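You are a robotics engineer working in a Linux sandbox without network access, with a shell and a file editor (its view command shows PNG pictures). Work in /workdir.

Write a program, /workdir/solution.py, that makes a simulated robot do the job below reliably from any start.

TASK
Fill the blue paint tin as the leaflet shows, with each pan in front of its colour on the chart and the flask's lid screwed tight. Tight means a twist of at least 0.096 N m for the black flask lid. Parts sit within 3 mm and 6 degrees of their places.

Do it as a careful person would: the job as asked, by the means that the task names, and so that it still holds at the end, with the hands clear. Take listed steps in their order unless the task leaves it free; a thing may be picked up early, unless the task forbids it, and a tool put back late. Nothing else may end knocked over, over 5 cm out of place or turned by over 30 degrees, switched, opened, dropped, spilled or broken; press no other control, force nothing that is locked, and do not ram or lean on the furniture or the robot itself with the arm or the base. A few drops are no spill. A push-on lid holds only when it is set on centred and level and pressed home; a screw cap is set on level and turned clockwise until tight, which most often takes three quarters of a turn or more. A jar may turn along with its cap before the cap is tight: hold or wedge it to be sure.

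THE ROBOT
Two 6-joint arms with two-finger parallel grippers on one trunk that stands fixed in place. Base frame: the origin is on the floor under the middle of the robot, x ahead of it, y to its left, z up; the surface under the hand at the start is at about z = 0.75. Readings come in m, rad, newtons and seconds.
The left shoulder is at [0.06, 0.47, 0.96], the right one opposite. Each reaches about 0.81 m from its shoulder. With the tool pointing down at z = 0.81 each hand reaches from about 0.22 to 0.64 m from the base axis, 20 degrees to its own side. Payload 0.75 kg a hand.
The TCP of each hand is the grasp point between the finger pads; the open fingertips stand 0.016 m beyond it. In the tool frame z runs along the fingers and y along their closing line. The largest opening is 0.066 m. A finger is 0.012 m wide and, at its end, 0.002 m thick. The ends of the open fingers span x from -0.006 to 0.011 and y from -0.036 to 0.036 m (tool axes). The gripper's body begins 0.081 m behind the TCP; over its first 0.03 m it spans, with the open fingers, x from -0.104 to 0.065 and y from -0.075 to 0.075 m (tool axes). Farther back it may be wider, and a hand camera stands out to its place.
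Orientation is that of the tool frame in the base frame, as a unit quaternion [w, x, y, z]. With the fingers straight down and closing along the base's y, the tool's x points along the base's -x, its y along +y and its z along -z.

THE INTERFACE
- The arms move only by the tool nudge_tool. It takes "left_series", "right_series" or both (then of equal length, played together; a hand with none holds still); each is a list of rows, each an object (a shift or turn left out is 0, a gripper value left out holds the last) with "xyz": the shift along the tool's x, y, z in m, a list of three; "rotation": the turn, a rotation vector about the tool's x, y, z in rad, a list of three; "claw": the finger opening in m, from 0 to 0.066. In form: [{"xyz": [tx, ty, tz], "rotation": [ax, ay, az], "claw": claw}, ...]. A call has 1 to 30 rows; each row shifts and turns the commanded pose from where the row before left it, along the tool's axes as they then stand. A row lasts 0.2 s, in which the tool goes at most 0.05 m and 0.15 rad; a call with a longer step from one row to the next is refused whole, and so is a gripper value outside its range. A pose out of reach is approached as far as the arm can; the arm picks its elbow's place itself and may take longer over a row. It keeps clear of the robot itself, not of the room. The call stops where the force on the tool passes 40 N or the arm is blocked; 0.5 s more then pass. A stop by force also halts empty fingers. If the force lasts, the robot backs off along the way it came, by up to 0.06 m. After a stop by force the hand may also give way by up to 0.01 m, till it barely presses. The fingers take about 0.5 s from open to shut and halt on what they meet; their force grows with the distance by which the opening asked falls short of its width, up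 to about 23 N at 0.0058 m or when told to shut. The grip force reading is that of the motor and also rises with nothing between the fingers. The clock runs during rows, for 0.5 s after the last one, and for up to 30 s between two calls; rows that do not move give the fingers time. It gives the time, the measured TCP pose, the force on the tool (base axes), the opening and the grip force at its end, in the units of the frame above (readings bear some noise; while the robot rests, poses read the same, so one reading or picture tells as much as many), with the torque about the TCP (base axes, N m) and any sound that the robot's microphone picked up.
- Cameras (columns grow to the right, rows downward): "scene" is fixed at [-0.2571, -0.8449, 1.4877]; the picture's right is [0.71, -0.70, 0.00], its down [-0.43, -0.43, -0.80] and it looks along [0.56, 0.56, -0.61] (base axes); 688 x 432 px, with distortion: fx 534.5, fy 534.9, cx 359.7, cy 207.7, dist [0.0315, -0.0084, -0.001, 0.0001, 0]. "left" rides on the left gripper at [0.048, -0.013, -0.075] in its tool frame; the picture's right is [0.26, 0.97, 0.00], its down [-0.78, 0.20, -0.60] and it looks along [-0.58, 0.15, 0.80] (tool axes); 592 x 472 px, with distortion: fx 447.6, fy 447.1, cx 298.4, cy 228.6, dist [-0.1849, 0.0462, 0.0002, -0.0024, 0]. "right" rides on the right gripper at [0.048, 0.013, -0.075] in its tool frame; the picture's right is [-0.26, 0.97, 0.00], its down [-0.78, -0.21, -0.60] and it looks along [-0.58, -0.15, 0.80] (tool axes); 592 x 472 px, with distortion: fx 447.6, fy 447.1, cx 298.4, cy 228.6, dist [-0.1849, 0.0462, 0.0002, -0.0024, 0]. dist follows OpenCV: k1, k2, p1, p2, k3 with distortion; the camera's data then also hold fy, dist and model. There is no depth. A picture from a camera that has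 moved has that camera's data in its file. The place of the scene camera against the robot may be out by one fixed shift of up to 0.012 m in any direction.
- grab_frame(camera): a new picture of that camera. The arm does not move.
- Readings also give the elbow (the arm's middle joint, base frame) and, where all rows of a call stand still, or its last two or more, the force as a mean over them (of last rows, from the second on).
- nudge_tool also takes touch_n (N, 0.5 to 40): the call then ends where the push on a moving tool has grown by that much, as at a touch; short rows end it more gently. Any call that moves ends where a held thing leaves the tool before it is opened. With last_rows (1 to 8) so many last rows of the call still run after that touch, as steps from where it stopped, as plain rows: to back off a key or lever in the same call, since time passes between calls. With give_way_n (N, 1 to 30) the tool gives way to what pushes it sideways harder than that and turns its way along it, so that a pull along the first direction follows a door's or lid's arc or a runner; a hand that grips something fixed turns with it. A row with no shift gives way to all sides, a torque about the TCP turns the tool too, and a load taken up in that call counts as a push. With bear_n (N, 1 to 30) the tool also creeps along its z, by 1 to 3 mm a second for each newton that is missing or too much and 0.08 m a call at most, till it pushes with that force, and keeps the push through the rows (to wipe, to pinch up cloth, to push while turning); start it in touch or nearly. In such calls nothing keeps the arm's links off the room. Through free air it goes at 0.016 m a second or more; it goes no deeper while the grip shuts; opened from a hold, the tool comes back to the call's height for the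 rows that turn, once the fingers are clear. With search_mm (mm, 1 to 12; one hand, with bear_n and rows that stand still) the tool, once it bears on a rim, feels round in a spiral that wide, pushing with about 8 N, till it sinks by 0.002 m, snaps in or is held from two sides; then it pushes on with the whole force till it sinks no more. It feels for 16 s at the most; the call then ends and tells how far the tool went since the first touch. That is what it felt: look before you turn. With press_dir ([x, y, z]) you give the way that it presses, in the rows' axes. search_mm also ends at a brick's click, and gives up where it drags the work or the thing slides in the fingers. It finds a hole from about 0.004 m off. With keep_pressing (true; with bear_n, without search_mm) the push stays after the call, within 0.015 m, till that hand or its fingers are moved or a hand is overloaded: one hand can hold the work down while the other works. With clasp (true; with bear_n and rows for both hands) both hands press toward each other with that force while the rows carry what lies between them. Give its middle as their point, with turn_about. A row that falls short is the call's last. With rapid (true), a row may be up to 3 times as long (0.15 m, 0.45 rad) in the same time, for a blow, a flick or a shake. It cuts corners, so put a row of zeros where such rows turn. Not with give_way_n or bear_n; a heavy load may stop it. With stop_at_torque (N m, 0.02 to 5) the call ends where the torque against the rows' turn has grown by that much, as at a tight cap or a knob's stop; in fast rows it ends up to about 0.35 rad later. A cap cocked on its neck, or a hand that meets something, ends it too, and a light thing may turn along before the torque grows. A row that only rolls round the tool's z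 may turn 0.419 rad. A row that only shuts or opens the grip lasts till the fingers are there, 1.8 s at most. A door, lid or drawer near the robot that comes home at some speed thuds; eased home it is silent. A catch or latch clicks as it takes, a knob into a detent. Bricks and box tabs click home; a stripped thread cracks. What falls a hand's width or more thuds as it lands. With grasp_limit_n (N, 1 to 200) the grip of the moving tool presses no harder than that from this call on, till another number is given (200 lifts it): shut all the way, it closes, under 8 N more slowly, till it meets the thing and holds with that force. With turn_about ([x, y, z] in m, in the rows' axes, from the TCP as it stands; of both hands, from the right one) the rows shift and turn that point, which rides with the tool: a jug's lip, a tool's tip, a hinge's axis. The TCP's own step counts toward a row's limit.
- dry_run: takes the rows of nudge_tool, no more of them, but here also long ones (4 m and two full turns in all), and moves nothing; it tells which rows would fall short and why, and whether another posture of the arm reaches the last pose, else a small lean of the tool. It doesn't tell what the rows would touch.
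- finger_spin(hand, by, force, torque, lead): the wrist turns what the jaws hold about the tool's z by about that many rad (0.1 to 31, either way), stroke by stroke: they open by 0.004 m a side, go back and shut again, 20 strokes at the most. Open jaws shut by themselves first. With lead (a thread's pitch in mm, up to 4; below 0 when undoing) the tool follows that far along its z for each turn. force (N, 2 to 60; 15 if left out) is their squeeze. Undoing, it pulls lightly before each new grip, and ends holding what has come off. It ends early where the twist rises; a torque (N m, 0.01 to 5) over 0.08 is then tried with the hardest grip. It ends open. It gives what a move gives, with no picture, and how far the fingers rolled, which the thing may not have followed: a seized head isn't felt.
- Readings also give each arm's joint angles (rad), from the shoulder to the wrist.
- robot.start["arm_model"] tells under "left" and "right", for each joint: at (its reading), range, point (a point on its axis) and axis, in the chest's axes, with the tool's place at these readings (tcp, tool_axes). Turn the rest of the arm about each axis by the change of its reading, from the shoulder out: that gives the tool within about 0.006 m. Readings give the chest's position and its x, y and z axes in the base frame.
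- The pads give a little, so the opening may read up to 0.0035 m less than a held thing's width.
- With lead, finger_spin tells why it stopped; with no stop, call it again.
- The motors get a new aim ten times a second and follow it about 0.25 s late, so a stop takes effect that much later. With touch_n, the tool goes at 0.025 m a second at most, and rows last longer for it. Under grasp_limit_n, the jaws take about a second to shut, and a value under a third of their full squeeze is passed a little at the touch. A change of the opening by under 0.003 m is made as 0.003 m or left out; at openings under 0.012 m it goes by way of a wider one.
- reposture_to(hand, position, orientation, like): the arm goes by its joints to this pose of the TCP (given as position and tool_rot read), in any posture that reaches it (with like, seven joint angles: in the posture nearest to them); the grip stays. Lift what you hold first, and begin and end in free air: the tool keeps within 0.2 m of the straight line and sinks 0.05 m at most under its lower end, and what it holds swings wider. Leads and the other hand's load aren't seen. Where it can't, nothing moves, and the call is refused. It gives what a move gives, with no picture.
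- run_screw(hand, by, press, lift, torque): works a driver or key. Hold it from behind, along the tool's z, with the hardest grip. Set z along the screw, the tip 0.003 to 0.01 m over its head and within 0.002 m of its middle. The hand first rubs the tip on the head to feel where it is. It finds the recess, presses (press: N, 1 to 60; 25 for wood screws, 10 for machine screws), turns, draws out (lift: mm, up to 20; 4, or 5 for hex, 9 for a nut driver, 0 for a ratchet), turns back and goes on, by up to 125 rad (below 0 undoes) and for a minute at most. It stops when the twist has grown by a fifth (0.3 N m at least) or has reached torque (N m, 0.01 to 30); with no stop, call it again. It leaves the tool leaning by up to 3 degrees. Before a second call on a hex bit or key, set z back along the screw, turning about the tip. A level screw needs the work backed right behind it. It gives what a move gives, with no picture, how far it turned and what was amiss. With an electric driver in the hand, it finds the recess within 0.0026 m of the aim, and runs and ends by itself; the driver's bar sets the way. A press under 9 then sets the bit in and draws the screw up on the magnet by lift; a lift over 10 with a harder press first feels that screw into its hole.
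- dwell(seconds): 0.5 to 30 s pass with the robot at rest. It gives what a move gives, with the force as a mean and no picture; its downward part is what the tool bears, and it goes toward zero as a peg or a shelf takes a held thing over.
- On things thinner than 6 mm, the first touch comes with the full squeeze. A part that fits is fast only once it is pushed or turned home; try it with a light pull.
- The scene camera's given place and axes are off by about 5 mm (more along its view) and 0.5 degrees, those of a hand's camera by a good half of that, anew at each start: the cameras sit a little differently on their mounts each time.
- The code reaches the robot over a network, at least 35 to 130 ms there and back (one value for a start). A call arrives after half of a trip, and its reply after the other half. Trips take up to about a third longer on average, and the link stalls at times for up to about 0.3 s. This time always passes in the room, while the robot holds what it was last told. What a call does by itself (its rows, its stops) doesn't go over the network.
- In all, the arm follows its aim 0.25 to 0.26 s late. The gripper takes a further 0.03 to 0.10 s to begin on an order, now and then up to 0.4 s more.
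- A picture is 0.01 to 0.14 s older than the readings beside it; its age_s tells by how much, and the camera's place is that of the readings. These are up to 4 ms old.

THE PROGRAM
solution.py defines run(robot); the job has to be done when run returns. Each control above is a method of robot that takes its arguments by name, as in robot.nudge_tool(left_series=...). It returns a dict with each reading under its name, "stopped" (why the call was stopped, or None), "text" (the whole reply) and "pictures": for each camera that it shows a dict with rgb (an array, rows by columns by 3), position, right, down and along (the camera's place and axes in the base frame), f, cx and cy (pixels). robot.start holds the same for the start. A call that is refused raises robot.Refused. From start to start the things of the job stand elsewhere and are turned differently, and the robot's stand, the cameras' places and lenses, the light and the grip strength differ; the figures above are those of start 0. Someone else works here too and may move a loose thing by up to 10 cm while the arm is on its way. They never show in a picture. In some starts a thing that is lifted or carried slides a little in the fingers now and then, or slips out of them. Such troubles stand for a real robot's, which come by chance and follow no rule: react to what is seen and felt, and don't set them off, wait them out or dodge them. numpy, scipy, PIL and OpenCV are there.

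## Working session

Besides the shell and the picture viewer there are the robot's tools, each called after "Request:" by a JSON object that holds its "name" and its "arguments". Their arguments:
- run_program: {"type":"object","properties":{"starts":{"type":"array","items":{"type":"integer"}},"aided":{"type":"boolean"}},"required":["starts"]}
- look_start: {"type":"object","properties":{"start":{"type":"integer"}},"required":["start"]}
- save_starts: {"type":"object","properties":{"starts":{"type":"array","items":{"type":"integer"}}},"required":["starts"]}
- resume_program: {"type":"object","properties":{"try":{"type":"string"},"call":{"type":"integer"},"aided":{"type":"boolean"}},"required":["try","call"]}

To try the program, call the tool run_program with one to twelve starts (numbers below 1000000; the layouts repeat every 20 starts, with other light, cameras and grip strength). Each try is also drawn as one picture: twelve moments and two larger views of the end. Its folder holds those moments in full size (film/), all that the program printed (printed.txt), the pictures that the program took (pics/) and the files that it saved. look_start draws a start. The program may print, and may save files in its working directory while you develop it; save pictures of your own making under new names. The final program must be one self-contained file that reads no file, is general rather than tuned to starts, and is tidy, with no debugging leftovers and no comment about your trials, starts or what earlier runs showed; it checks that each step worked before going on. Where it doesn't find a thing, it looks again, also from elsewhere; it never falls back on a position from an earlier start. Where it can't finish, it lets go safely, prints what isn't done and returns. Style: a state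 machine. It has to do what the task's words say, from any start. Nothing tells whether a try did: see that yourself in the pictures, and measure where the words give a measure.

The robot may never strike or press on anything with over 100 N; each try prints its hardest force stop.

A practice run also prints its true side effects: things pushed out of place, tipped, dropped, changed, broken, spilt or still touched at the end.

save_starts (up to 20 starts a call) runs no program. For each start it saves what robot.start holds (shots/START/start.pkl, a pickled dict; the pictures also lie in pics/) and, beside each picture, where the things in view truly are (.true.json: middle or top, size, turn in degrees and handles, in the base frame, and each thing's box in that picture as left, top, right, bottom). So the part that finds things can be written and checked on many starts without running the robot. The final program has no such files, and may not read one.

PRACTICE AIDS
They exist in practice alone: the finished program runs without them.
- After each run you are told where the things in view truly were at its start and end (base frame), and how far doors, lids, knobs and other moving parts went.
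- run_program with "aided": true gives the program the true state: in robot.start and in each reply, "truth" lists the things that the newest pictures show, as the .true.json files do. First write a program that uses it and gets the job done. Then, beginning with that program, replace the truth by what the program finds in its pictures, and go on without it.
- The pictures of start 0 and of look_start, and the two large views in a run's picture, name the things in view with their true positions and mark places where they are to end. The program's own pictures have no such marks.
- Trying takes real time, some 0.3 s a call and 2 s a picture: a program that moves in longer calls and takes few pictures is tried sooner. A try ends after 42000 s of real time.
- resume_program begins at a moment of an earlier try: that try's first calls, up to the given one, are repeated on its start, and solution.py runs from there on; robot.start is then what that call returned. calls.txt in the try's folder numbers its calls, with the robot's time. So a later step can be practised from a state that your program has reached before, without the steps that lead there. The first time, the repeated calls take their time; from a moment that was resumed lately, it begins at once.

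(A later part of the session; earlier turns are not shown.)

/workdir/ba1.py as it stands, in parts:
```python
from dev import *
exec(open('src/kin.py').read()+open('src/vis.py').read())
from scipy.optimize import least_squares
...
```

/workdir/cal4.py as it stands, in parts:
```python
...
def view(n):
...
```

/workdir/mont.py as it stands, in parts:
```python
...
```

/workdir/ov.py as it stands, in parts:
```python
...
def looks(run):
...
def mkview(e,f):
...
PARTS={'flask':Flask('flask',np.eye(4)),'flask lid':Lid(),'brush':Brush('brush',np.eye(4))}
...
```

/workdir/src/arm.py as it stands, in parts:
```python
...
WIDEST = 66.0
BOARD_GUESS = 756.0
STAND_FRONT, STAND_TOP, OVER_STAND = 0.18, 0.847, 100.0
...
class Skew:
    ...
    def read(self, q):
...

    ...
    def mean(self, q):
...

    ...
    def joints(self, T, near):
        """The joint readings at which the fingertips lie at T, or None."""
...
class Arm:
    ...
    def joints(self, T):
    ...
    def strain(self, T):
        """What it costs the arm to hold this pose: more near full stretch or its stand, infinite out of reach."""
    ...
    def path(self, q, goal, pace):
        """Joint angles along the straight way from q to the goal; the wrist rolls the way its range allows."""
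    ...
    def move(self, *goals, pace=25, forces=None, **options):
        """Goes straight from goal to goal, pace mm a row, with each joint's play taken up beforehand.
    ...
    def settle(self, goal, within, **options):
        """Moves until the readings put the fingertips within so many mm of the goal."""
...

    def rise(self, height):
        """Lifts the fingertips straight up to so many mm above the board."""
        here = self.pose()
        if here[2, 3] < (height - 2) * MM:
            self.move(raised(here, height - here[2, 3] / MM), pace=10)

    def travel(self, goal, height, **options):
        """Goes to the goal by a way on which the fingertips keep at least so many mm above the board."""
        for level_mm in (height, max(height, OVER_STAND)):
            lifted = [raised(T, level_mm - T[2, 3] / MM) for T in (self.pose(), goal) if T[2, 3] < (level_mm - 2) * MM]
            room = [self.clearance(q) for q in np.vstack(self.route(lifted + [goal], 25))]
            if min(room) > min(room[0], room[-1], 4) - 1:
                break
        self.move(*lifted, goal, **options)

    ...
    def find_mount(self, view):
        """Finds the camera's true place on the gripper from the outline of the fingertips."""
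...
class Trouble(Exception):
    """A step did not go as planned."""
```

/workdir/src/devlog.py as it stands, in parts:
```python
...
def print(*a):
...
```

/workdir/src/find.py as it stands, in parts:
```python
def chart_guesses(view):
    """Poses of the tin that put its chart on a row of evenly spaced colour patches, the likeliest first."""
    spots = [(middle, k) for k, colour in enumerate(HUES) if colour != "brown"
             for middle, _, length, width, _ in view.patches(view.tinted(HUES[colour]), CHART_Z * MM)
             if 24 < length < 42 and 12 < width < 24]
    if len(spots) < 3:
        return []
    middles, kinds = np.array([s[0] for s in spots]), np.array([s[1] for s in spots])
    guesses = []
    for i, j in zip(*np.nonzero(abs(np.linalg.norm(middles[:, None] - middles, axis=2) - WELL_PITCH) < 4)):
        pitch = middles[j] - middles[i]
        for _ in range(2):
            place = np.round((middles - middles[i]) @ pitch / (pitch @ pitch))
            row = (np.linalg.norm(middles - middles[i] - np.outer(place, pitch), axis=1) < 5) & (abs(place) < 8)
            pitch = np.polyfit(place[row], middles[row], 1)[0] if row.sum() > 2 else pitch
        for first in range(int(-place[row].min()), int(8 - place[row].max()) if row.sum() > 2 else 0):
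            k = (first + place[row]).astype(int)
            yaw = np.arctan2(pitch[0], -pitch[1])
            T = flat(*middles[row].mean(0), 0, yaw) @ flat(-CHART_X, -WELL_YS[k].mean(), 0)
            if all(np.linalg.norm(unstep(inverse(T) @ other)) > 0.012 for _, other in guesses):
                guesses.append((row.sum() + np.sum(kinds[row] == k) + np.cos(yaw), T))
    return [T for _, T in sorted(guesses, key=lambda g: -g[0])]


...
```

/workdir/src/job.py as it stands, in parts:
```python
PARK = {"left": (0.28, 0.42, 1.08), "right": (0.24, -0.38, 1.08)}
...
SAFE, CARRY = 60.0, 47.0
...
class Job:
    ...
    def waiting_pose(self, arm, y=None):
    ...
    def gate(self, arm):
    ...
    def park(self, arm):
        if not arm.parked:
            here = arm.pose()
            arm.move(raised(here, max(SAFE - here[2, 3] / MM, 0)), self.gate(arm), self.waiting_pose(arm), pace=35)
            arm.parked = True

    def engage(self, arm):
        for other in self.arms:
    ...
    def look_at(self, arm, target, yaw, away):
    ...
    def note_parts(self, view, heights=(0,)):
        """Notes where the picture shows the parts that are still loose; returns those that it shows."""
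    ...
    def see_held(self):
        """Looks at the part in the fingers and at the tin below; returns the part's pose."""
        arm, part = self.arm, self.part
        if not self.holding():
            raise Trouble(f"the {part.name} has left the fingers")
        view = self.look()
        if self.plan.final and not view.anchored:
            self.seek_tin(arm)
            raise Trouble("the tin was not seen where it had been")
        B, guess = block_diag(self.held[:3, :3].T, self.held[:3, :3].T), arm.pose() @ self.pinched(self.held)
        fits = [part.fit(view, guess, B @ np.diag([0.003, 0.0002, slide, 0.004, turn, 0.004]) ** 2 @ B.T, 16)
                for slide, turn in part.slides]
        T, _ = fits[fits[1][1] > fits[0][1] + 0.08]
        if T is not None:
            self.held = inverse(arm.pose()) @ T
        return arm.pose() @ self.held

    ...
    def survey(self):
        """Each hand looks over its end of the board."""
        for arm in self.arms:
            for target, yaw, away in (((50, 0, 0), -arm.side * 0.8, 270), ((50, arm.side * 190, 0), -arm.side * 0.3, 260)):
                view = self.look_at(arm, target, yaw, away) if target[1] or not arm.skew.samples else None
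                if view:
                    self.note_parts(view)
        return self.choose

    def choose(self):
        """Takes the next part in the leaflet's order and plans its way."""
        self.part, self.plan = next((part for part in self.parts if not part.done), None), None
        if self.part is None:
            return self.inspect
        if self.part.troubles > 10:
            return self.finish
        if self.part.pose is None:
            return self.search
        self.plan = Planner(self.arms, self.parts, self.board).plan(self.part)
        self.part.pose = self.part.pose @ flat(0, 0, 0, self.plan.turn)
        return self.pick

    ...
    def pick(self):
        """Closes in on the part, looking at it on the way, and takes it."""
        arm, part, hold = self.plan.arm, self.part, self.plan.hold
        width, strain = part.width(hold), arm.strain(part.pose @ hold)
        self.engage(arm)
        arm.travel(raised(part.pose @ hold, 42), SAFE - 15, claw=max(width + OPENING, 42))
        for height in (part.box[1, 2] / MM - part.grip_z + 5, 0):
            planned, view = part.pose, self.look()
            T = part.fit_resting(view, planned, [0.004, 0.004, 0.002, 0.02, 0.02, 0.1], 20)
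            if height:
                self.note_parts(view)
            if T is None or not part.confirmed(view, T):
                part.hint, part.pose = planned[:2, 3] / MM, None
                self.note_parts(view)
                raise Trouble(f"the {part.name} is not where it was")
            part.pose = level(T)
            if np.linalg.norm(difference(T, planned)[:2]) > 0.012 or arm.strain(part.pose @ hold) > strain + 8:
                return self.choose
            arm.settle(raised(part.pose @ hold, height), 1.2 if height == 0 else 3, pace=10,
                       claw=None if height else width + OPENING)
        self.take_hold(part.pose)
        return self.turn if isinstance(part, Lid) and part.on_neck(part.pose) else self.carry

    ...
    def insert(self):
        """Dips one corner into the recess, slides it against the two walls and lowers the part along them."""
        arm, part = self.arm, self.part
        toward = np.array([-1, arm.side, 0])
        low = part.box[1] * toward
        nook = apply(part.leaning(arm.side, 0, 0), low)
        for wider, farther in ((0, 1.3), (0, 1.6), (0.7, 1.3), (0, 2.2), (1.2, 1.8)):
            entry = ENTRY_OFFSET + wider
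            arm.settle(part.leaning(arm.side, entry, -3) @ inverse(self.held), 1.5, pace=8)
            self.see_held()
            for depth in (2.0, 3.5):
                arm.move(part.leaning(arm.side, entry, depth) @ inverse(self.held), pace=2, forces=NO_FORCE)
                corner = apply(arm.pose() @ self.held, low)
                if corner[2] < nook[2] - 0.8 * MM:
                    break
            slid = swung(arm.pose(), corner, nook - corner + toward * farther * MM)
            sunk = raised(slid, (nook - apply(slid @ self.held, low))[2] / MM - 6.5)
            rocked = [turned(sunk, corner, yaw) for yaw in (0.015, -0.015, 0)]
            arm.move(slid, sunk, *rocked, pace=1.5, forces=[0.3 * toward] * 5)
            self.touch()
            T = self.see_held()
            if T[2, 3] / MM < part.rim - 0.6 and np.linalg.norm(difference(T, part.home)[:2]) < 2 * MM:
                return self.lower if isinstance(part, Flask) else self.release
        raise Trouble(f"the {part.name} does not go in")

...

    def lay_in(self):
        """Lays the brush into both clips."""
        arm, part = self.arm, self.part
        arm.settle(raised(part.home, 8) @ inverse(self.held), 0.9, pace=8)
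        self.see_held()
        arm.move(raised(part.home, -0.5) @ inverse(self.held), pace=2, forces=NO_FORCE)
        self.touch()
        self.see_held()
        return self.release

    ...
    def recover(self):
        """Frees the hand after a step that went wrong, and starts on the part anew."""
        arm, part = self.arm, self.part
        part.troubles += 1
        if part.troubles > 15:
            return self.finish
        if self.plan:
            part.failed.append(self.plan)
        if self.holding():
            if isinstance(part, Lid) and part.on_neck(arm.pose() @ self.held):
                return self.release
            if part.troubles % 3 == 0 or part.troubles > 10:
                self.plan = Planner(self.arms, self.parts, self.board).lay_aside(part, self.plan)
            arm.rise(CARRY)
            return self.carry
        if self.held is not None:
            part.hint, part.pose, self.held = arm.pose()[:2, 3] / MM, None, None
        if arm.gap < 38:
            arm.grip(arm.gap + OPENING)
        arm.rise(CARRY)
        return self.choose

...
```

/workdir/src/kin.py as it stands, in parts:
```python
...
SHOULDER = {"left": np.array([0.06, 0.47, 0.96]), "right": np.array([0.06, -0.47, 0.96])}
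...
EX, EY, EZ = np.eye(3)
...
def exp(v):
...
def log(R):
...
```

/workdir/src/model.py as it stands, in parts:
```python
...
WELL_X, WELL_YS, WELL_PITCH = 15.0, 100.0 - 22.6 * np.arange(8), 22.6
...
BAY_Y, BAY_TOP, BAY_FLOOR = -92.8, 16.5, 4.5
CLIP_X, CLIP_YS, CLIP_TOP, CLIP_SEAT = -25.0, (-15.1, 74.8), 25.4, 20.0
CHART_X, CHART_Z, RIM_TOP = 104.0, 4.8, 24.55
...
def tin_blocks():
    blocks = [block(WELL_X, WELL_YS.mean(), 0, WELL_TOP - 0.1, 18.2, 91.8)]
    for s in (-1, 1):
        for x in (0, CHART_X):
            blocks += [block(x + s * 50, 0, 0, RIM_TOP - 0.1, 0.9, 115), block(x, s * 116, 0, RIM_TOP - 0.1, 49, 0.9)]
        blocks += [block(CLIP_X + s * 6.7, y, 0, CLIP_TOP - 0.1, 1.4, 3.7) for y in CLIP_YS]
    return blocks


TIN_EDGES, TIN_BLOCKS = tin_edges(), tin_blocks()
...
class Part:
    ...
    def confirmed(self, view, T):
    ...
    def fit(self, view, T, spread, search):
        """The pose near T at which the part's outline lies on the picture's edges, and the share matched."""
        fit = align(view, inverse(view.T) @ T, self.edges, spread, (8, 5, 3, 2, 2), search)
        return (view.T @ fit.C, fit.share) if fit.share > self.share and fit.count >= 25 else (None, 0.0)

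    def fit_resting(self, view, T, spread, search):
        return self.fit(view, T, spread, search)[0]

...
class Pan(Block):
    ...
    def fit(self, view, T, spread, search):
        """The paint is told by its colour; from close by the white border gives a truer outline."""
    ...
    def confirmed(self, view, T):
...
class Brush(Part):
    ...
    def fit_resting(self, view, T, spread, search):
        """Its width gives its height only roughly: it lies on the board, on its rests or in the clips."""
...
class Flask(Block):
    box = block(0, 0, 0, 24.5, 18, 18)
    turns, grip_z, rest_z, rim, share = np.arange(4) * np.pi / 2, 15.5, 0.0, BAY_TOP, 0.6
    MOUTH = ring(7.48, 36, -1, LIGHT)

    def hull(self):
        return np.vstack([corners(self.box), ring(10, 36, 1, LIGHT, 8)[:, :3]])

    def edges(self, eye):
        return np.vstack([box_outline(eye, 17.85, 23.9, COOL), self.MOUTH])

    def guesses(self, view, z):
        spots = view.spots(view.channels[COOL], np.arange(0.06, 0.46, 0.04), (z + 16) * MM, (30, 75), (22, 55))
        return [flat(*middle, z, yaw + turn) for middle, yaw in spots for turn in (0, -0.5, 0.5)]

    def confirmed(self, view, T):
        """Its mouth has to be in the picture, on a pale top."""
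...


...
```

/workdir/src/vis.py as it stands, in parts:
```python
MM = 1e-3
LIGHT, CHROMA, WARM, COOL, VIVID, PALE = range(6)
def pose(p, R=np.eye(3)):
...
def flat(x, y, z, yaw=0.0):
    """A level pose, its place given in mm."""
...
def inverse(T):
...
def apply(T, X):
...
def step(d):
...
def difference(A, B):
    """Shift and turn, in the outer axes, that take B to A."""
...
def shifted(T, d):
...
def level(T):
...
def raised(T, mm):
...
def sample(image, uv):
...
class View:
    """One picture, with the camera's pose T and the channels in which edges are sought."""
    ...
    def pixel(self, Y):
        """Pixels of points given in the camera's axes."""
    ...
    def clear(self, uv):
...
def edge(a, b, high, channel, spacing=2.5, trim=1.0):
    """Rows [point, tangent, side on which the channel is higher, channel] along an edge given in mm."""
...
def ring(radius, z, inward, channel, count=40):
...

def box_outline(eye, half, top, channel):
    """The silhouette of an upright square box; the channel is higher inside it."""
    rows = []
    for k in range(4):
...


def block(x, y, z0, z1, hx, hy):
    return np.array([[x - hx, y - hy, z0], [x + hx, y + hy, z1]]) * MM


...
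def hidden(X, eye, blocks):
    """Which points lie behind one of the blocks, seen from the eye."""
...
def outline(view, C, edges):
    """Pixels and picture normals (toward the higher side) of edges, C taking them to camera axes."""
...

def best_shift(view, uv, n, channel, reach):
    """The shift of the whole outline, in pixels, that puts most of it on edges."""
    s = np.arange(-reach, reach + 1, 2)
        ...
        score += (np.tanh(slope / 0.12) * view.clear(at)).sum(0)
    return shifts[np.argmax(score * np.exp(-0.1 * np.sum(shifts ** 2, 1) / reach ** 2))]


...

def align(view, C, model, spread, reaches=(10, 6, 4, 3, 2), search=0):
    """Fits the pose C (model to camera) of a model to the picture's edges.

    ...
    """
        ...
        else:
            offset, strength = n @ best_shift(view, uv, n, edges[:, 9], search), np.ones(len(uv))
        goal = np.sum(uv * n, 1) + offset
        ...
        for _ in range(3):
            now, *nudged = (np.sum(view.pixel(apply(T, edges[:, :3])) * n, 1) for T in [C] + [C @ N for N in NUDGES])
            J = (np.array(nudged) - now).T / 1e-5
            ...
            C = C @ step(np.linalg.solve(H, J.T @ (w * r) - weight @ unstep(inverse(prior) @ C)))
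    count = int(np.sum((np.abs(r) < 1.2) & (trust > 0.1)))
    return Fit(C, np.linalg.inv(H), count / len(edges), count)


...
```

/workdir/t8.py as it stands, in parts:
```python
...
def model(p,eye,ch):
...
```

View /workdir/v/c.png

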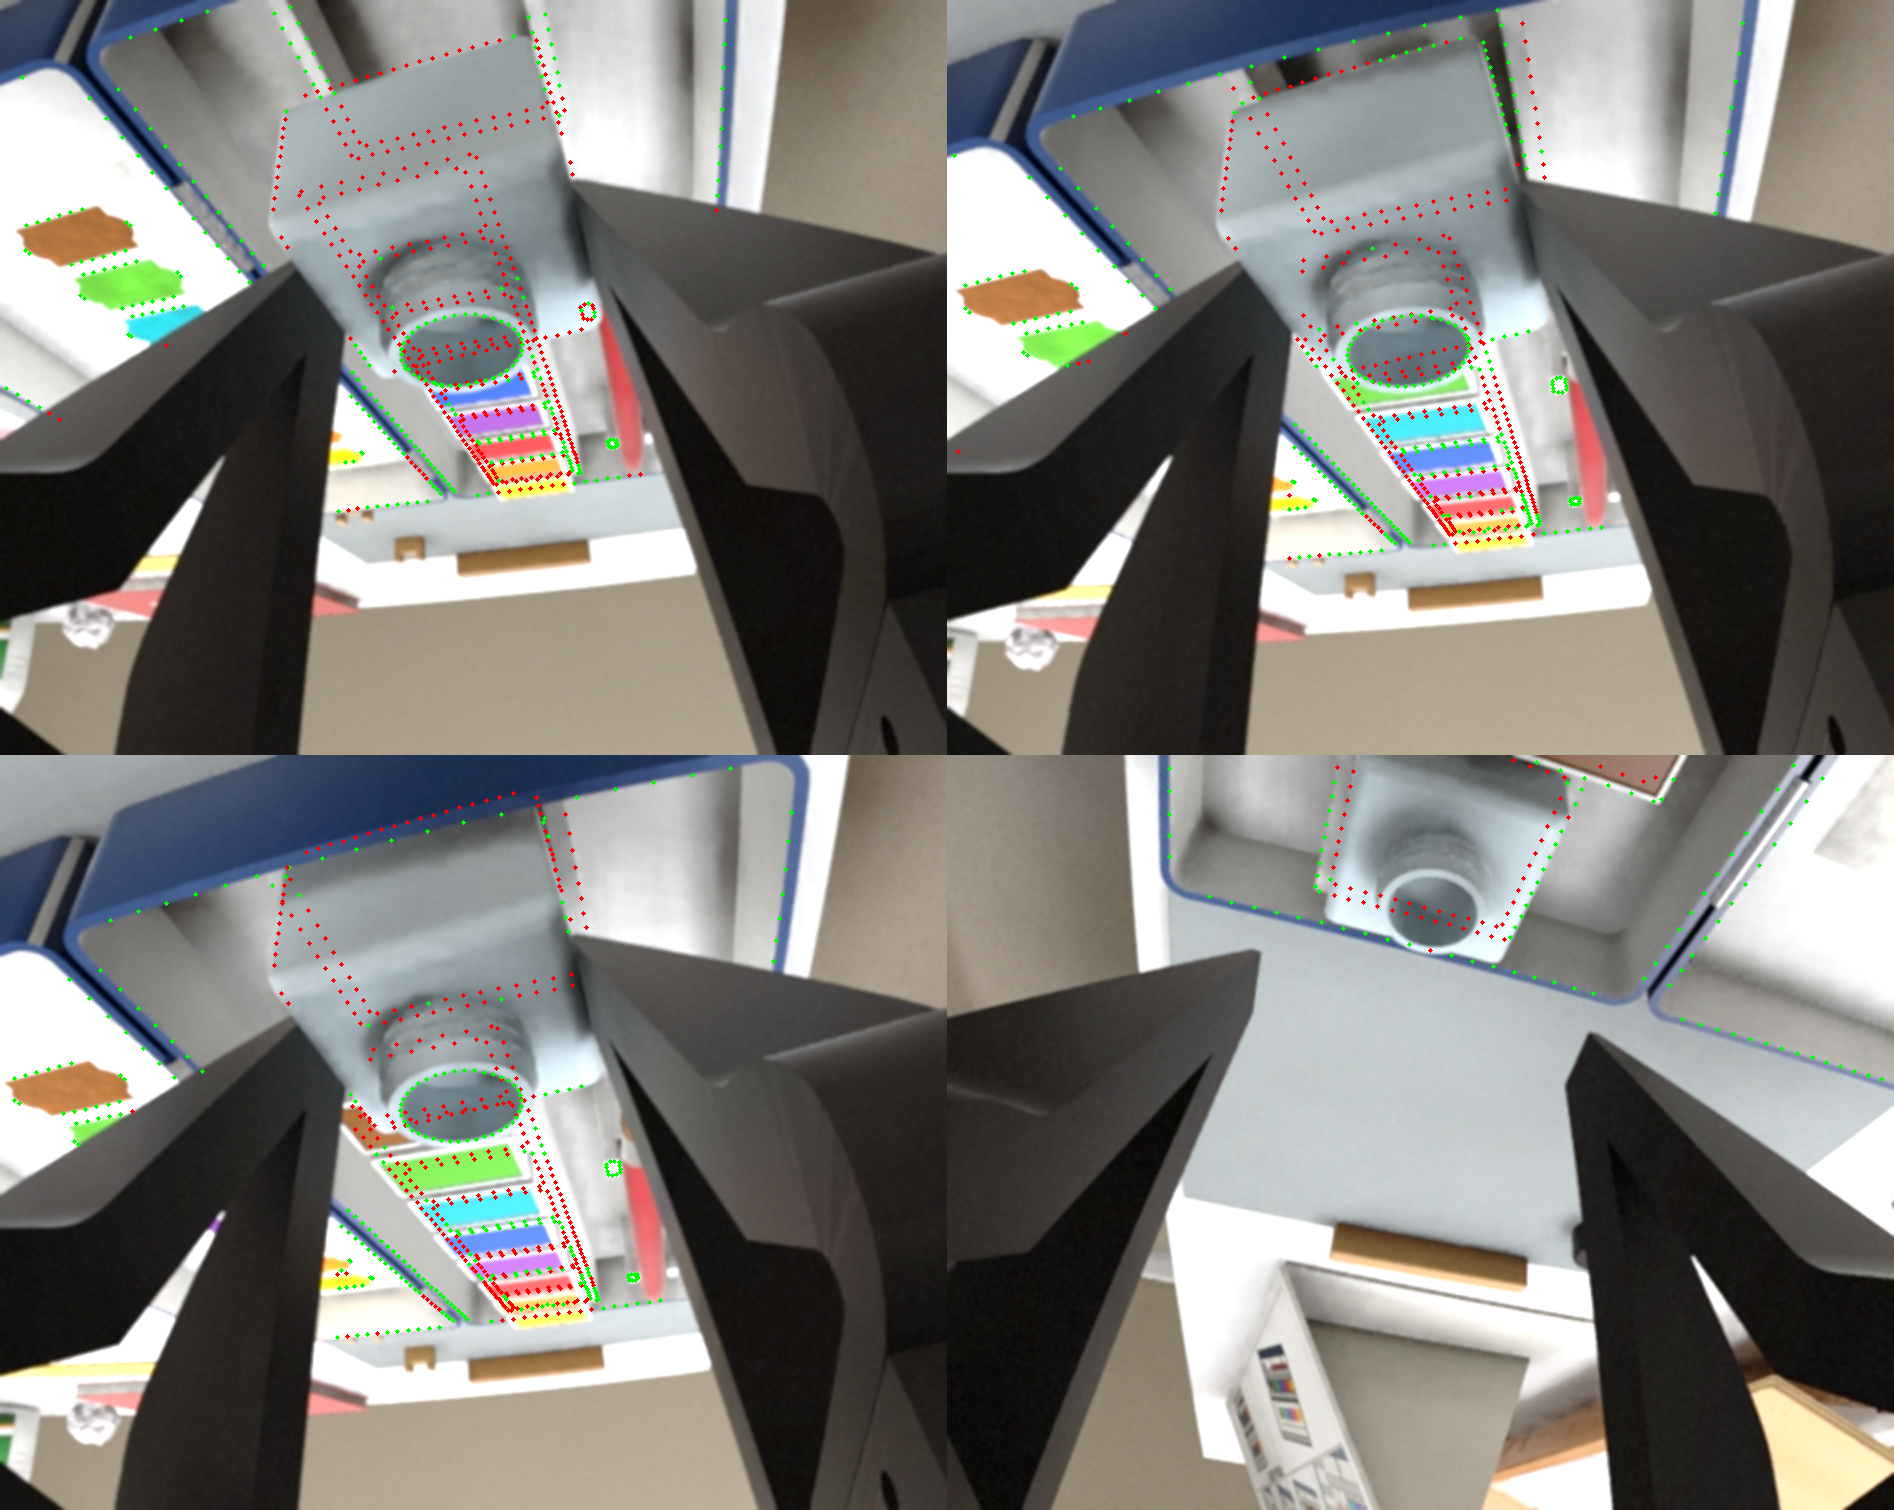

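```bash
cd /workdir && cat > t17.py <<'E'
from ov import *
import os
items=[]
for run in sorted(glob.glob('runs/01[67]_*')+glob.glob('runs/02[12]_*')):
    if not os.path.exists(run+'/log.pkl'): continue
    LK=looks(run)
    for k,(e,f) in enumerate(LK):
        if e['part']!='flask': continue
        hand=e['T']@inverse(e['mount'])
        if e['held'] is not None:
            h=LK[k+1][0]['held'] if k+1<len(LK) and LK[k+1][0]['held'] is not None else e['held']
            items.append(('held',run,k+1,e,f,hand@h,h))
        elif k and LK[k-1][0]['held'] is not None and LK[k-1][0]['part']=='flask' and abs(hand[1,3]/MM-BAY_Y)<20:
            items.append(('seated',run,k+1,e,f,flat(0,BAY_Y,4.5),None))
        elif k+1<len(LK) and LK[k+1][0]['held'] is not None:
            items.append(('loose',run,k+1,e,f,level(hand@LK[k+1][0]['held'])*1,None));items[-1][5][2,3]=0
pickle.dump(items,open('flaskviews.pkl','wb'));print(len(items))
p=PARTS['flask'];p.share=0
rows=[]
for kind,run,k,e,f,T,h in items:
    v=mkview(e,f)
    T,s=p.fit(v,T,[0.002,0.002,0.002,0.02,0.02,0.05],10)
    if T is None: continue
    C=inverse(v.T)@T;ed=box_outline(inverse(C)[:3,3],17.85,23.9,COOL);ed=ed[v.clear(v.pixel(apply(C,ed[:,:3])))]
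    ed=ed[~hidden(apply(T,ed[:,:3]),v.T[:3,3],TIN_BLOCKS+[block(0,BAY_Y+s*19.8,0,16.4,21.2,1.4) for s in(-1,1)]+[block(s*19.8,BAY_Y,0,16.4,1.4,21.2) for s in(-1,1)])]
    uv,n=outline(v,C,ed);S=np.arange(-8,9)
    t=np.c_[-n[:,1],n[:,0]]
    grid=uv[:,None,None]+S[None,:,None,None]*n[:,None,None]+np.array([-2,0,2])[None,None,:,None]*t[:,None,None]
    P=sample(v.rgb,grid).mean(2);Cc=sample(v.channels[COOL],grid).mean(2)
    rows.append((kind,P,Cc,np.abs(ed[:,5])>0.5,ed[:,2]<1e-3))
for kind in('held','seated','loose'):
    P=np.vstack([r[1] for r in rows if r[0]==kind]);Cc=np.vstack([r[2] for r in rows if r[0]==kind])
    vert=np.concatenate([r[3] for r in rows if r[0]==kind]);bot=np.concatenate([r[4] for r in rows if r[0]==kind])
    L=P.mean(2);dl=np.abs(L[:,2:]-L[:,:-2]);dc=Cc[:,2:]-Cc[:,:-2]
    for nm,m in(('vert',vert),('bottom',bot),('top',~vert&~bot)):
        if m.sum()<5: continue
        for n2,d in(('cool',dc),('light',dl),('both',dl+dc)):
            o=d[m][:,3:-3].argmax(1)-4;st=d[m][:,3:-3].max(1)
            print(kind,nm,m.sum(),n2,np.bincount(o+4,minlength=9)*100//m.sum(),'strength',np.percentile(st,[10,50,90])*100)
E
python3 t17.py
```

```text
100
held vert 1259 cool [ 5  5  7 18 46  7  3  2  2] strength [ 3.4  8.  14.3]
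held vert 1259 light [ 3 10 11 20 42  5  3  0  0] strength [ 7.3 17.6 33.3]
held vert 1259 both [ 3 10 11 20 43  6  3  0  0] strength [11.7 24.2 46.5]
held bottom 715 cool [ 0  0  1  4 29 24 18 13  6] strength [ 3.4  7.2 15.2]
held bottom 715 light [ 0  0  2  7 26 29 18 12  2] strength [ 3.8  9.6 29.1]
held bottom 715 both [ 0  0  1  6 27 29 18 12  2] strength [ 8.3 16.3 42.2]
held top 1731 cool [ 7  4  5  9 40 17  9  3  2] strength [ 4.8 10.9 21.3]
held top 1731 light [ 9  5 11 18 26 11  5  4  8] strength [ 6.  18.5 35.3]
held top 1731 both [ 7  5  8 16 34 15  5  2  3] strength [13.2 27.9 43.7]
seated vert 259 cool [ 3  5  8 11 26 15 15 10  3] strength [2.  3.6 7.2]
seated vert 259 light [ 8 14 12 21 18  9  9  0  5] strength [ 6.2 10.  17.4]
seated vert 259 both [ 6 12 10 23 21 12 10  0  1] strength [ 7.7 13.4 20.5]
seated top 1020 cool [ 1  0  0  3 79 11  1  0  0] strength [ 7.3  9.9 12.6]
seated top 1020 light [ 2  1  5 24 46  5  1  1 11] strength [ 4.8 11.4 25.1]
seated top 1020 both [ 1  0  3 26 61  4  0  0  0] strength [12.1 20.4 35. ]
loose vert 419 cool [ 1  5 12 23 44  7  2  1  0] strength [2.4 4.2 6.3]
loose vert 419 light [ 0  4 21 39 25  5  0  0  1] strength [ 3.   8.1 14.2]
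loose vert 419 both [ 0  4 21 39 30  3  0  0  0] strength [ 6.7 12.  19.3]
loose bottom 292 cool [ 0  0  1  9 48 31  8  1  0] strength [2.8 4.7 7. ]
loose bottom 292 light [ 0  0  0  2 39 55  2  0  0] strength [5.3 7.1 8.9]
loose bottom 292 both [ 0  0  0  2 42 51  3  0  0] strength [ 8.7 11.9 14.6]
loose top 1020 cool [ 2  0  1 10 51 19  6  2  5] strength [3.3 5.4 7.9]
loose top 1020 light [ 0  0  5 12 52 10  5  4  7] strength [ 3.2 11.2 23.4]
loose top 1020 both [ 1  0  3 12 57 13  4  4  2] strength [ 6.5 17.7 28.5]
```

```bash
cd /workdir && python3 - <<'E'
s=open('src/vis.py').read()
old=s[s.index('def box_outline'):s.index('def block(')]
new='''def box_outline(eye, half, top, radius, channel):
    """The silhouette of an upright square box with rounded edges; the channel is higher inside it."""
    core, rows = half - radius, []
    for k in range(4):
        out, along = core * exp(k * np.pi / 2 * EZ)[:, :2].T
        seen, next_seen = (eye @ side > core ** 2 * MM for side in (out, along))
        low, high = out + radius * EZ, out + (top - radius) * EZ
        middle = low if seen else high
        for a, b in [(middle - along, middle + along), (low + along, high + along)][:1 + (seen != next_seen)]:
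            n = np.cross(b - a, eye / MM - a)
            n *= np.sign(n @ (a - top / 2 * EZ)) / np.linalg.norm(n)
            rows.append(edge(a + radius * n, b + radius * n, -n, channel, 2))
    return np.vstack(rows)


'''
s=s.replace(old,new)
open('src/vis.py','w').write(s)
s=open('src/model.py').read()
s=s.replace("box_outline(eye, 17.85, 23.9, COOL)","box_outline(eye, *self.SHAPE, COOL)").replace("    MOUTH = ring(7.48, 36, -1, LIGHT)\n","    MOUTH = ring(7.48, 36, -1, LIGHT)\n    SHAPE = (18, 24.5, 1.5)\n")
s=s.replace('''        blocks += [block(CLIP_X + s * 6.7''','''        blocks += [block(s * 19.8, BAY_Y, 0, BAY_TOP - 0.1, 1.3, 21.1), block(0, BAY_Y + s * 19.8, 0, BAY_TOP - 0.1, 21.1, 1.3)]
        blocks += [block(CLIP_X + s * 6.7''')
s=s.replace('''        fit = align(view, inverse(view.T) @ T, self.edges, spread, (8, 5, 3, 2, 2), search)
''','''        def unhidden(eye):
            edges = self.edges(eye)
            return edges[~hidden(apply(view.T @ pose(eye) @ pose(-eye) @ inverse(view.T) @ T, edges[:, :3]), view.T[:3, 3], TIN_BLOCKS)]

        fit = align(view, inverse(view.T) @ T, unhidden, spread, (8, 5, 3, 2, 2), search)
''').replace("apply(view.T @ pose(eye) @ pose(-eye) @ inverse(view.T) @ T, edges[:, :3])","apply(T, edges[:, :3])")
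open('src/model.py','w').write(s)
E
cat > t18.py <<'E'
from ov import *
from multiprocessing import Pool
items=pickle.load(open('flaskviews.pkl','rb'))
p=PARTS['flask'];p.share=0
V=[mkview(e,f) for _,_,_,e,f,_,_ in items]
def job(shape):
    p.SHAPE=shape;out={'held':[],'seated':[],'loose':[]};z={'seated':[],'loose':[]}
    for (kind,run,k,e,f,T,h),v in zip(items,V):
        U,s=p.fit(v,T,[0.002,0.002,0.002,0.02,0.02,0.05],10);out[kind].append(s)
        if kind in z and U is not None: z[kind].append(U[2,3]/MM)
    return shape,{k:(np.mean(s).round(3),np.percentile(s,10).round(2)) for k,s in out.items()},{k:np.median(x).round(1) for k,x in z.items()}
if __name__=='__main__':
    with Pool(2) as P:
        for r in P.map(job,[(h,t,r) for h in(18,) for t in(24,24.5,25) for r in(0.5,1,1.5,2,2.5)]): print(r[0],*[(k,float(a),float(b)) for k,(a,b) in r[1].items()],[float(x) for x in r[2].values()])
E
time OMP_NUM_THREADS=1 OPENBLAS_NUM_THREADS=1 python3 t18.py
```

```text
(18, 24, 0.5) ('held', 0.816, 0.72) ('seated', 0.876, 0.8) ('loose', 0.846, 0.75) [3.8, 0.1]
(18, 24, 1) ('held', 0.826, 0.71) ('seated', 0.886, 0.8) ('loose', 0.849, 0.73) [4.1, 0.5]
(18, 24, 1.5) ('held', 0.793, 0.69) ('seated', 0.879, 0.81) ('loose', 0.817, 0.72) [4.4, 0.5]
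(18, 24, 2) ('held', 0.711, 0.62) ('seated', 0.854, 0.76) ('loose', 0.773, 0.71) [4.5, 0.7]
(18, 24, 2.5) ('held', 0.677, 0.62) ('seated', 0.817, 0.74) ('loose', 0.742, 0.68) [4.8, 0.8]
(18, 24.5, 0.5) ('held', 0.759, 0.7) ('seated', 0.869, 0.81) ('loose', 0.812, 0.7) [3.3, -0.2]
(18, 24.5, 1) ('held', 0.799, 0.72) ('seated', 0.896, 0.83) ('loose', 0.845, 0.75) [3.8, 0.2]
(18, 24.5, 1.5) ('held', 0.802, 0.72) ('seated', 0.887, 0.82) ('loose', 0.855, 0.76) [4.2, 0.6]
(18, 24.5, 2) ('held', 0.766, 0.68) ('seated', 0.87, 0.81) ('loose', 0.818, 0.73) [4.5, 0.7]
(18, 24.5, 2.5) ('held', 0.714, 0.65) ('seated', 0.857, 0.81) ('loose', 0.752, 0.68) [4.6, 0.8]
(18, 25, 0.5) ('held', 0.72, 0.67) ('seated', 0.78, 0.74) ('loose', 0.744, 0.63) [2.7, -0.2]
(18, 25, 1) ('held', 0.744, 0.7) ('seated', 0.853, 0.8) ('loose', 0.798, 0.68) [3.3, -0.0]
(18, 25, 1.5) ('held', 0.776, 0.69) ('seated', 0.878, 0.84) ('loose', 0.835, 0.73) [3.8, 0.3]
(18, 25, 2) ('held', 0.778, 0.69) ('seated', 0.878, 0.83) ('loose', 0.827, 0.75) [4.2, 0.7]
(18, 25, 2.5) ('held', 0.749, 0.64) ('seated', 0.861, 0.8) ('loose', 0.798, 0.71) [4.5, 0.6]
real	0m32.163s
user	0m49.772s
sys	0m1.380s
```

```bash
cd /workdir && python3 - <<'E'
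s=open('src/vis.py').read()
s=s.replace('''def best_shift(view, uv, n, channel, reach):
    """The shift of the whole outline, in pixels, that puts most of it on edges."""''','''def best_shift(view, uv, n, channel, reach, rank):
    """The shift of the whole outline, in pixels, that puts most of it on edges; with a rank, a next best one."""''')
s=s.replace('''    return shifts[np.argmax(score * np.exp(-0.1 * np.sum(shifts ** 2, 1) / reach ** 2))]
''','''    score *= np.exp(-0.1 * np.sum(shifts ** 2, 1) / reach ** 2)
    for _ in range(rank):
        score[np.linalg.norm(shifts - shifts[score.argmax()], axis=1) < 9] = -np.inf
    return shifts[score.argmax()]
''')
s=s.replace("reaches=(10, 6, 4, 3, 2), search=0):","reaches=(10, 6, 4, 3, 2), search=0, rank=0):")
s=s.replace("edges[:, 9], search), np.ones","edges[:, 9], search, rank), np.ones")
s=s.replace("    count = int(np.sum((np.abs(r) < 1.2) & (trust > 0.1)))","    count = int(np.sum((np.abs(r) < np.where(edges[:, 9] == COOL, 2.2, 1.2)) & (trust > 0.1)))")
open('src/vis.py','w').write(s)
s=open('src/model.py').read()
s=s.replace("box_outline(eye, *self.SHAPE, COOL)","box_outline(eye, 18, 24.3, 1.2, COOL)").replace("    SHAPE = (18, 24.5, 1.5)\n","")
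old=s[s.index("        def unhidden(eye):"):s.index("    def fit_resting(self, view, T, spread, search):\n        return")]
new='''        def unhidden(eye):
            edges = self.edges(eye)
            return edges[~hidden(apply(T, edges[:, :3]), view.T[:3, 3], TIN_BLOCKS)]

        best = (None, 0.0)
        for rank in range(3):
            if best[1] < 0.9:
                fit = align(view, inverse(view.T) @ T, unhidden, spread, (8, 5, 3, 2, 2), search, rank)
                if fit.share > max(self.share, best[1]) and fit.count >= 25:
                    best = (view.T @ fit.C, fit.share)
        return best

'''
s=s.replace(old,new)
open('src/model.py','w').write(s)
E
cat > t18.py <<'E'
from ov import *
from multiprocessing import Pool
items=pickle.load(open('flaskviews.pkl','rb'))
p=PARTS['flask'];p.share=0
def job(i):
    kind,run,k,e,f,T,h=items[i];v=mkview(e,f);rng=np.random.default_rng(i)
    T,s=p.fit(v,T,[0.002,0.002,0.002,0.02,0.02,0.05],10);res=[]
    if T is None: return kind,run,k,0,[]
    for j in range(4):
        if kind=='held':
            hand=v.T@inverse(e['mount']);h=inverse(hand)@T
            g=step(np.array([rng.normal()*1.5*MM,0,-rng.uniform(0,6)*MM,0,rng.normal()*0.06,0]))@h
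            B=block_diag(g[:3,:3].T,g[:3,:3].T)
            fits=[p.fit(v,hand@g,B@np.diag([0.003,0.0002,slide,0.004,turn,0.004])**2@B.T,16) for slide,turn in p.slides]
            U,s2=fits[fits[1][1]>fits[0][1]+0.08]
        else:
            U,s2=p.fit(v,shifted(T,np.r_[rng.normal(size=3)*2*MM,0,0,rng.normal()*0.03]),[0.003,0.003,0.003,0.1,0.1,0.1] if kind=='seated' else [0.004,0.004,0.002,0.02,0.02,0.1],16)
        res.append((s2,99,99) if U is None else (s2,np.linalg.norm(difference(U,T)[:3])/MM,np.degrees(np.linalg.norm(difference(U,T)[3:]))))
    return kind,run,k,s,res
if __name__=='__main__':
    with Pool(2) as P: R=P.map(job,range(len(items)))
    for kind in('held','seated','loose'):
        r=[x for x in R if x[0]==kind];A=np.array(sum((x[4] for x in r),[]))
        print(kind,len(r),'share',np.percentile([x[3] for x in r],[0,5,25,50])*100,'err',np.percentile(A[:,1],[50,75,90,97]),np.percentile(A[:,2],[50,75,90,97]))
        print('  bad shares',(A[A[:,1]>2,0]*100).round(),' good',np.percentile(A[A[:,1]<1.2,0],[0,5,25])*100)
E
time OMP_NUM_THREADS=1 OPENBLAS_NUM_THREADS=1 python3 t18.py
```

```text
held 60 share [75.6 77.4 87.5 93.1] err [0.  0.3 0.8 4.1] [0.  0.4 1.2 4. ]
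  bad shares [42. 33. 30. 51. 27. 47. 34. 44. 41. 29. 43. 45.]  good [55.2 69.4 80.9]
seated 20 share [86.4 87.1 91.9 94.1] err [0.  0.1 0.2 0.8] [0.  0.1 0.2 1.2]
  bad shares []  good [78.2 81.4 89.8]
loose 20 share [83.9 84.6 90.  92.3] err [0.  0.1 0.3 0.4] [0.1 0.1 0.5 0.5]
  bad shares []  good [76.5 82.  89.2]
real	0m26.887s
user	0m51.429s
sys	0m0.521s
```

```bash
cd /workdir && python3 - <<'E'
s=open('src/arm.py').read()
old=s[s.index('    def rise(self, height):'):s.index('            room = [self.clearance')]
new='''    def above(self, T, height):
        """The pose lifted to at least so many mm above the board, and drawn toward the shoulder if the reach asks it."""
        T = raised(T, max(height - T[2, 3] / MM, 0))
        inward = (apply(inverse(self.skew.anchor), SHOULDER[self.hand]) - T[:3, 3]) * [0.01, 0.01, 0]
        for _ in range(15):
            q = self.joints(T)
            if q is None or q[2] < 0.6:
                T = shifted(T, inward)
            else:
                break
        return T

    def rise(self, height):
        if self.pose()[2, 3] < (height - 2) * MM:
            self.move(self.above(self.pose(), height), pace=10)

    def travel(self, goal, height, **options):
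        """Goes to the goal by a way on which the fingertips keep at least so many mm above the board."""
        for level_mm in (height, max(height, OVER_STAND)):
            lifted = [self.above(T, level_mm) for T in (self.pose(), goal) if T[2, 3] < (level_mm - 2) * MM]
'''
s=s.replace(old,new)
open('src/arm.py','w').write(s)

s=open('src/find.py').read()
s=s.replace('''            T = flat(*middles[row].mean(0), 0, yaw) @ flat(-CHART_X, -WELL_YS[k].mean(), 0)
''','''            middle = eye + (np.r_[middles[row].mean(0), CHART_Z] - eye) * WELL_PITCH / np.linalg.norm(pitch)
            T = flat(*middle, yaw) @ flat(-CHART_X, -WELL_YS[k].mean(), -CHART_Z)
''')
s=s.replace("    guesses = []\n    for i, j","    eye, guesses = view.T[:3, 3] / MM, []\n    for i, j")
open('src/find.py','w').write(s)

s=open('src/job.py').read()
s=s.replace('''            here = arm.pose()
            arm.move(raised(here, max(SAFE - here[2, 3] / MM, 0)), self.gate(arm)''','''            arm.move(arm.above(arm.pose(), SAFE), self.gate(arm)''')
s=s.replace('''            here = arm.pose()
            known = arm.find_mount(View(self.robot.start["pictures"][arm.hand]))
            arm.move(raised(here, max(PARK[arm.hand][2] * 1000 - BOARD_GUESS - 30 - here[2, 3] / MM, 0)),
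                     self.waiting_pose(arm), claw=WIDEST)
''','''            known, waiting = arm.find_mount(View(self.robot.start["pictures"][arm.hand])), self.waiting_pose(arm)
            arm.move(arm.above(arm.pose(), waiting[2, 3] / MM - 30), waiting, claw=WIDEST)
''')
old=s[s.index('        """Each hand looks over its end of the board."""'):s.index('    def choose(self):')]
new='''        """Each hand takes its bearings from the tin and looks over its end of the board."""
        for arm in self.arms:
            for y, yaw, away in ((30, 0.8, 270), (70, 0.5, 240), (0, 1.2, 240), (60, 1.2, 300), (0, 0.3, 330)):
                view = None if arm.skew.samples else self.look_at(arm, (50, arm.side * y, 0), -arm.side * yaw, away)
                if view and view.anchored:
                    self.note_parts(view)
            view = self.look_at(arm, (50, arm.side * 190, 0), -arm.side * 0.3, 260)
            if view:
                self.note_parts(view)
        return self.choose

'''
s=s.replace(old,new)
s=s.replace('''** 2 @ B.T, 16)
                for slide, turn in part.slides]''','''** 2 @ B.T, search)
                for (slide, turn), search in zip(part.slides, (16, 28))]''')
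old=s[s.index("            if height:\n                self.note_parts(view)"):s.index("            arm.settle(raised(part.pose @ hold, height)")]
new='''            lost = T is None or not part.confirmed(view, T)
            part.hint, part.pose = planned[:2, 3] / MM, None
            if height or lost:
                self.note_parts(view, (0, 10, 20) if lost else ())
            if not lost:
                part.pose = level(T)
            if part.pose is None:
                raise Trouble(f"the {part.name} is not where it was")
            if lost or np.linalg.norm(difference(T, planned)[:2]) > 0.012 or arm.strain(part.pose @ hold) > strain + 8:
                part.troubles += 0.5
                return self.choose
'''
s=s.replace(old,new)
old=s[s.index("            T = self.see_held()\n            if T[2, 3] / MM < part.rim - 0.6"):s.index("    def lay_in(self):")]
new='''            off = difference(self.see_held(), part.home) / MM
            if off[2] < part.rim - part.home[2, 3] / MM - 0.6 and np.hypot(*off[:2]) < 2:
                return self.lower if isinstance(part, Flask) else self.release
        raise Trouble(f"the {part.name} does not go in")

    def lower(self):
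        """Straightens the flask in the bay and lowers it to the floor."""
        arm, part = self.arm, self.part
        arm.move(*(raised(part.home, mm) @ inverse(self.held) for mm in (5, 0)), pace=2, forces=np.zeros((2, 3)))
        if difference(self.see_held(), part.home)[2] > 5 * MM:
            raise Trouble("the flask has caught on the bay")
        return self.release

'''
s=s.replace(old,new)
s=s.replace("if part.troubles % 3 == 0 or part.troubles > 10:","if len(part.failed) % 3 == 0 or part.troubles > 10:")
open('src/job.py','w').write(s)
E
python3 t16.py | sed -n 9,12p; grep -n "def pick" -A32 src/job.py
```

```text
[ 20.4 -29.4 -25.4   0.    0.   -2. ] 0.9801587301587301 741 [ 11.5 -29.9 -12.9  -2.2   2.7  -4.1]
[229.7   5.1 -25.4   0.    0.  178. ] 0.37846655791190864 232 [221.9  -3.  -24.9   4.5   3.2 175.8]
88 4.5 0.94 [  0.5 -91.    3.8   1.4  -0.5   0.5] 1.0
88 9 0.91 [  0.5 -91.    3.8   1.4  -0.5   0.4] 1.0
232:    def pick(self):
233-        """Closes in on the part, looking at it on the way, and takes it."""
234-        arm, part, hold = self.plan.arm, self.part, self.plan.hold
235-        width, strain = part.width(hold), arm.strain(part.pose @ hold)
236-        self.engage(arm)
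237-        arm.travel(raised(part.pose @ hold, 42), SAFE - 15, claw=max(width + OPENING, 42))
238-        for height in (part.box[1, 2] / MM - part.grip_z + 5, 0):
239-            planned, view = part.pose, self.look()
240-            T = part.fit_resting(view, planned, [0.004, 0.004, 0.002, 0.02, 0.02, 0.1], 20)
241-            lost = T is None or not part.confirmed(view, T)
242-            part.hint, part.pose = planned[:2, 3] / MM, None
243-            if height or lost:
244-                self.note_parts(view, (0, 10, 20) if lost else ())
245-            if not lost:
246-                part.pose = level(T)
247-            if part.pose is None:
248-                raise Trouble(f"the {part.name} is not where it was")
249-            if lost or np.linalg.norm(difference(T, planned)[:2]) > 0.012 or arm.strain(part.pose @ hold) > strain + 8:
250-                part.troubles += 0.5
251-                return self.choose
252-            arm.settle(raised(part.pose @ hold, height), 1.2 if height == 0 else 3, pace=10,
253-                       claw=None if height else width + OPENING)
254-        self.take_hold(part.pose)
255-        return self.turn if isinstance(part, Lid) and part.on_neck(part.pose) else self.carry
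256-
257-    def carry(self):
258-        """Brings the part over its goal."""
259-        arm, part, plan = self.arm, self.part, self.plan
260-        goal = part.leaning(arm.side, ENTRY_OFFSET, 0) if plan.final and isinstance(part, Block) else plan.goal
261-        under = -part.box[0, 2] / MM
262-        over = (52 if isinstance(part, Lid) else 39 + under) - goal[2, 3] / MM
263-        arm.travel(raised(goal, over) @ inverse(self.held), CARRY + under + part.grip_z)
264-        self.see_held()
```

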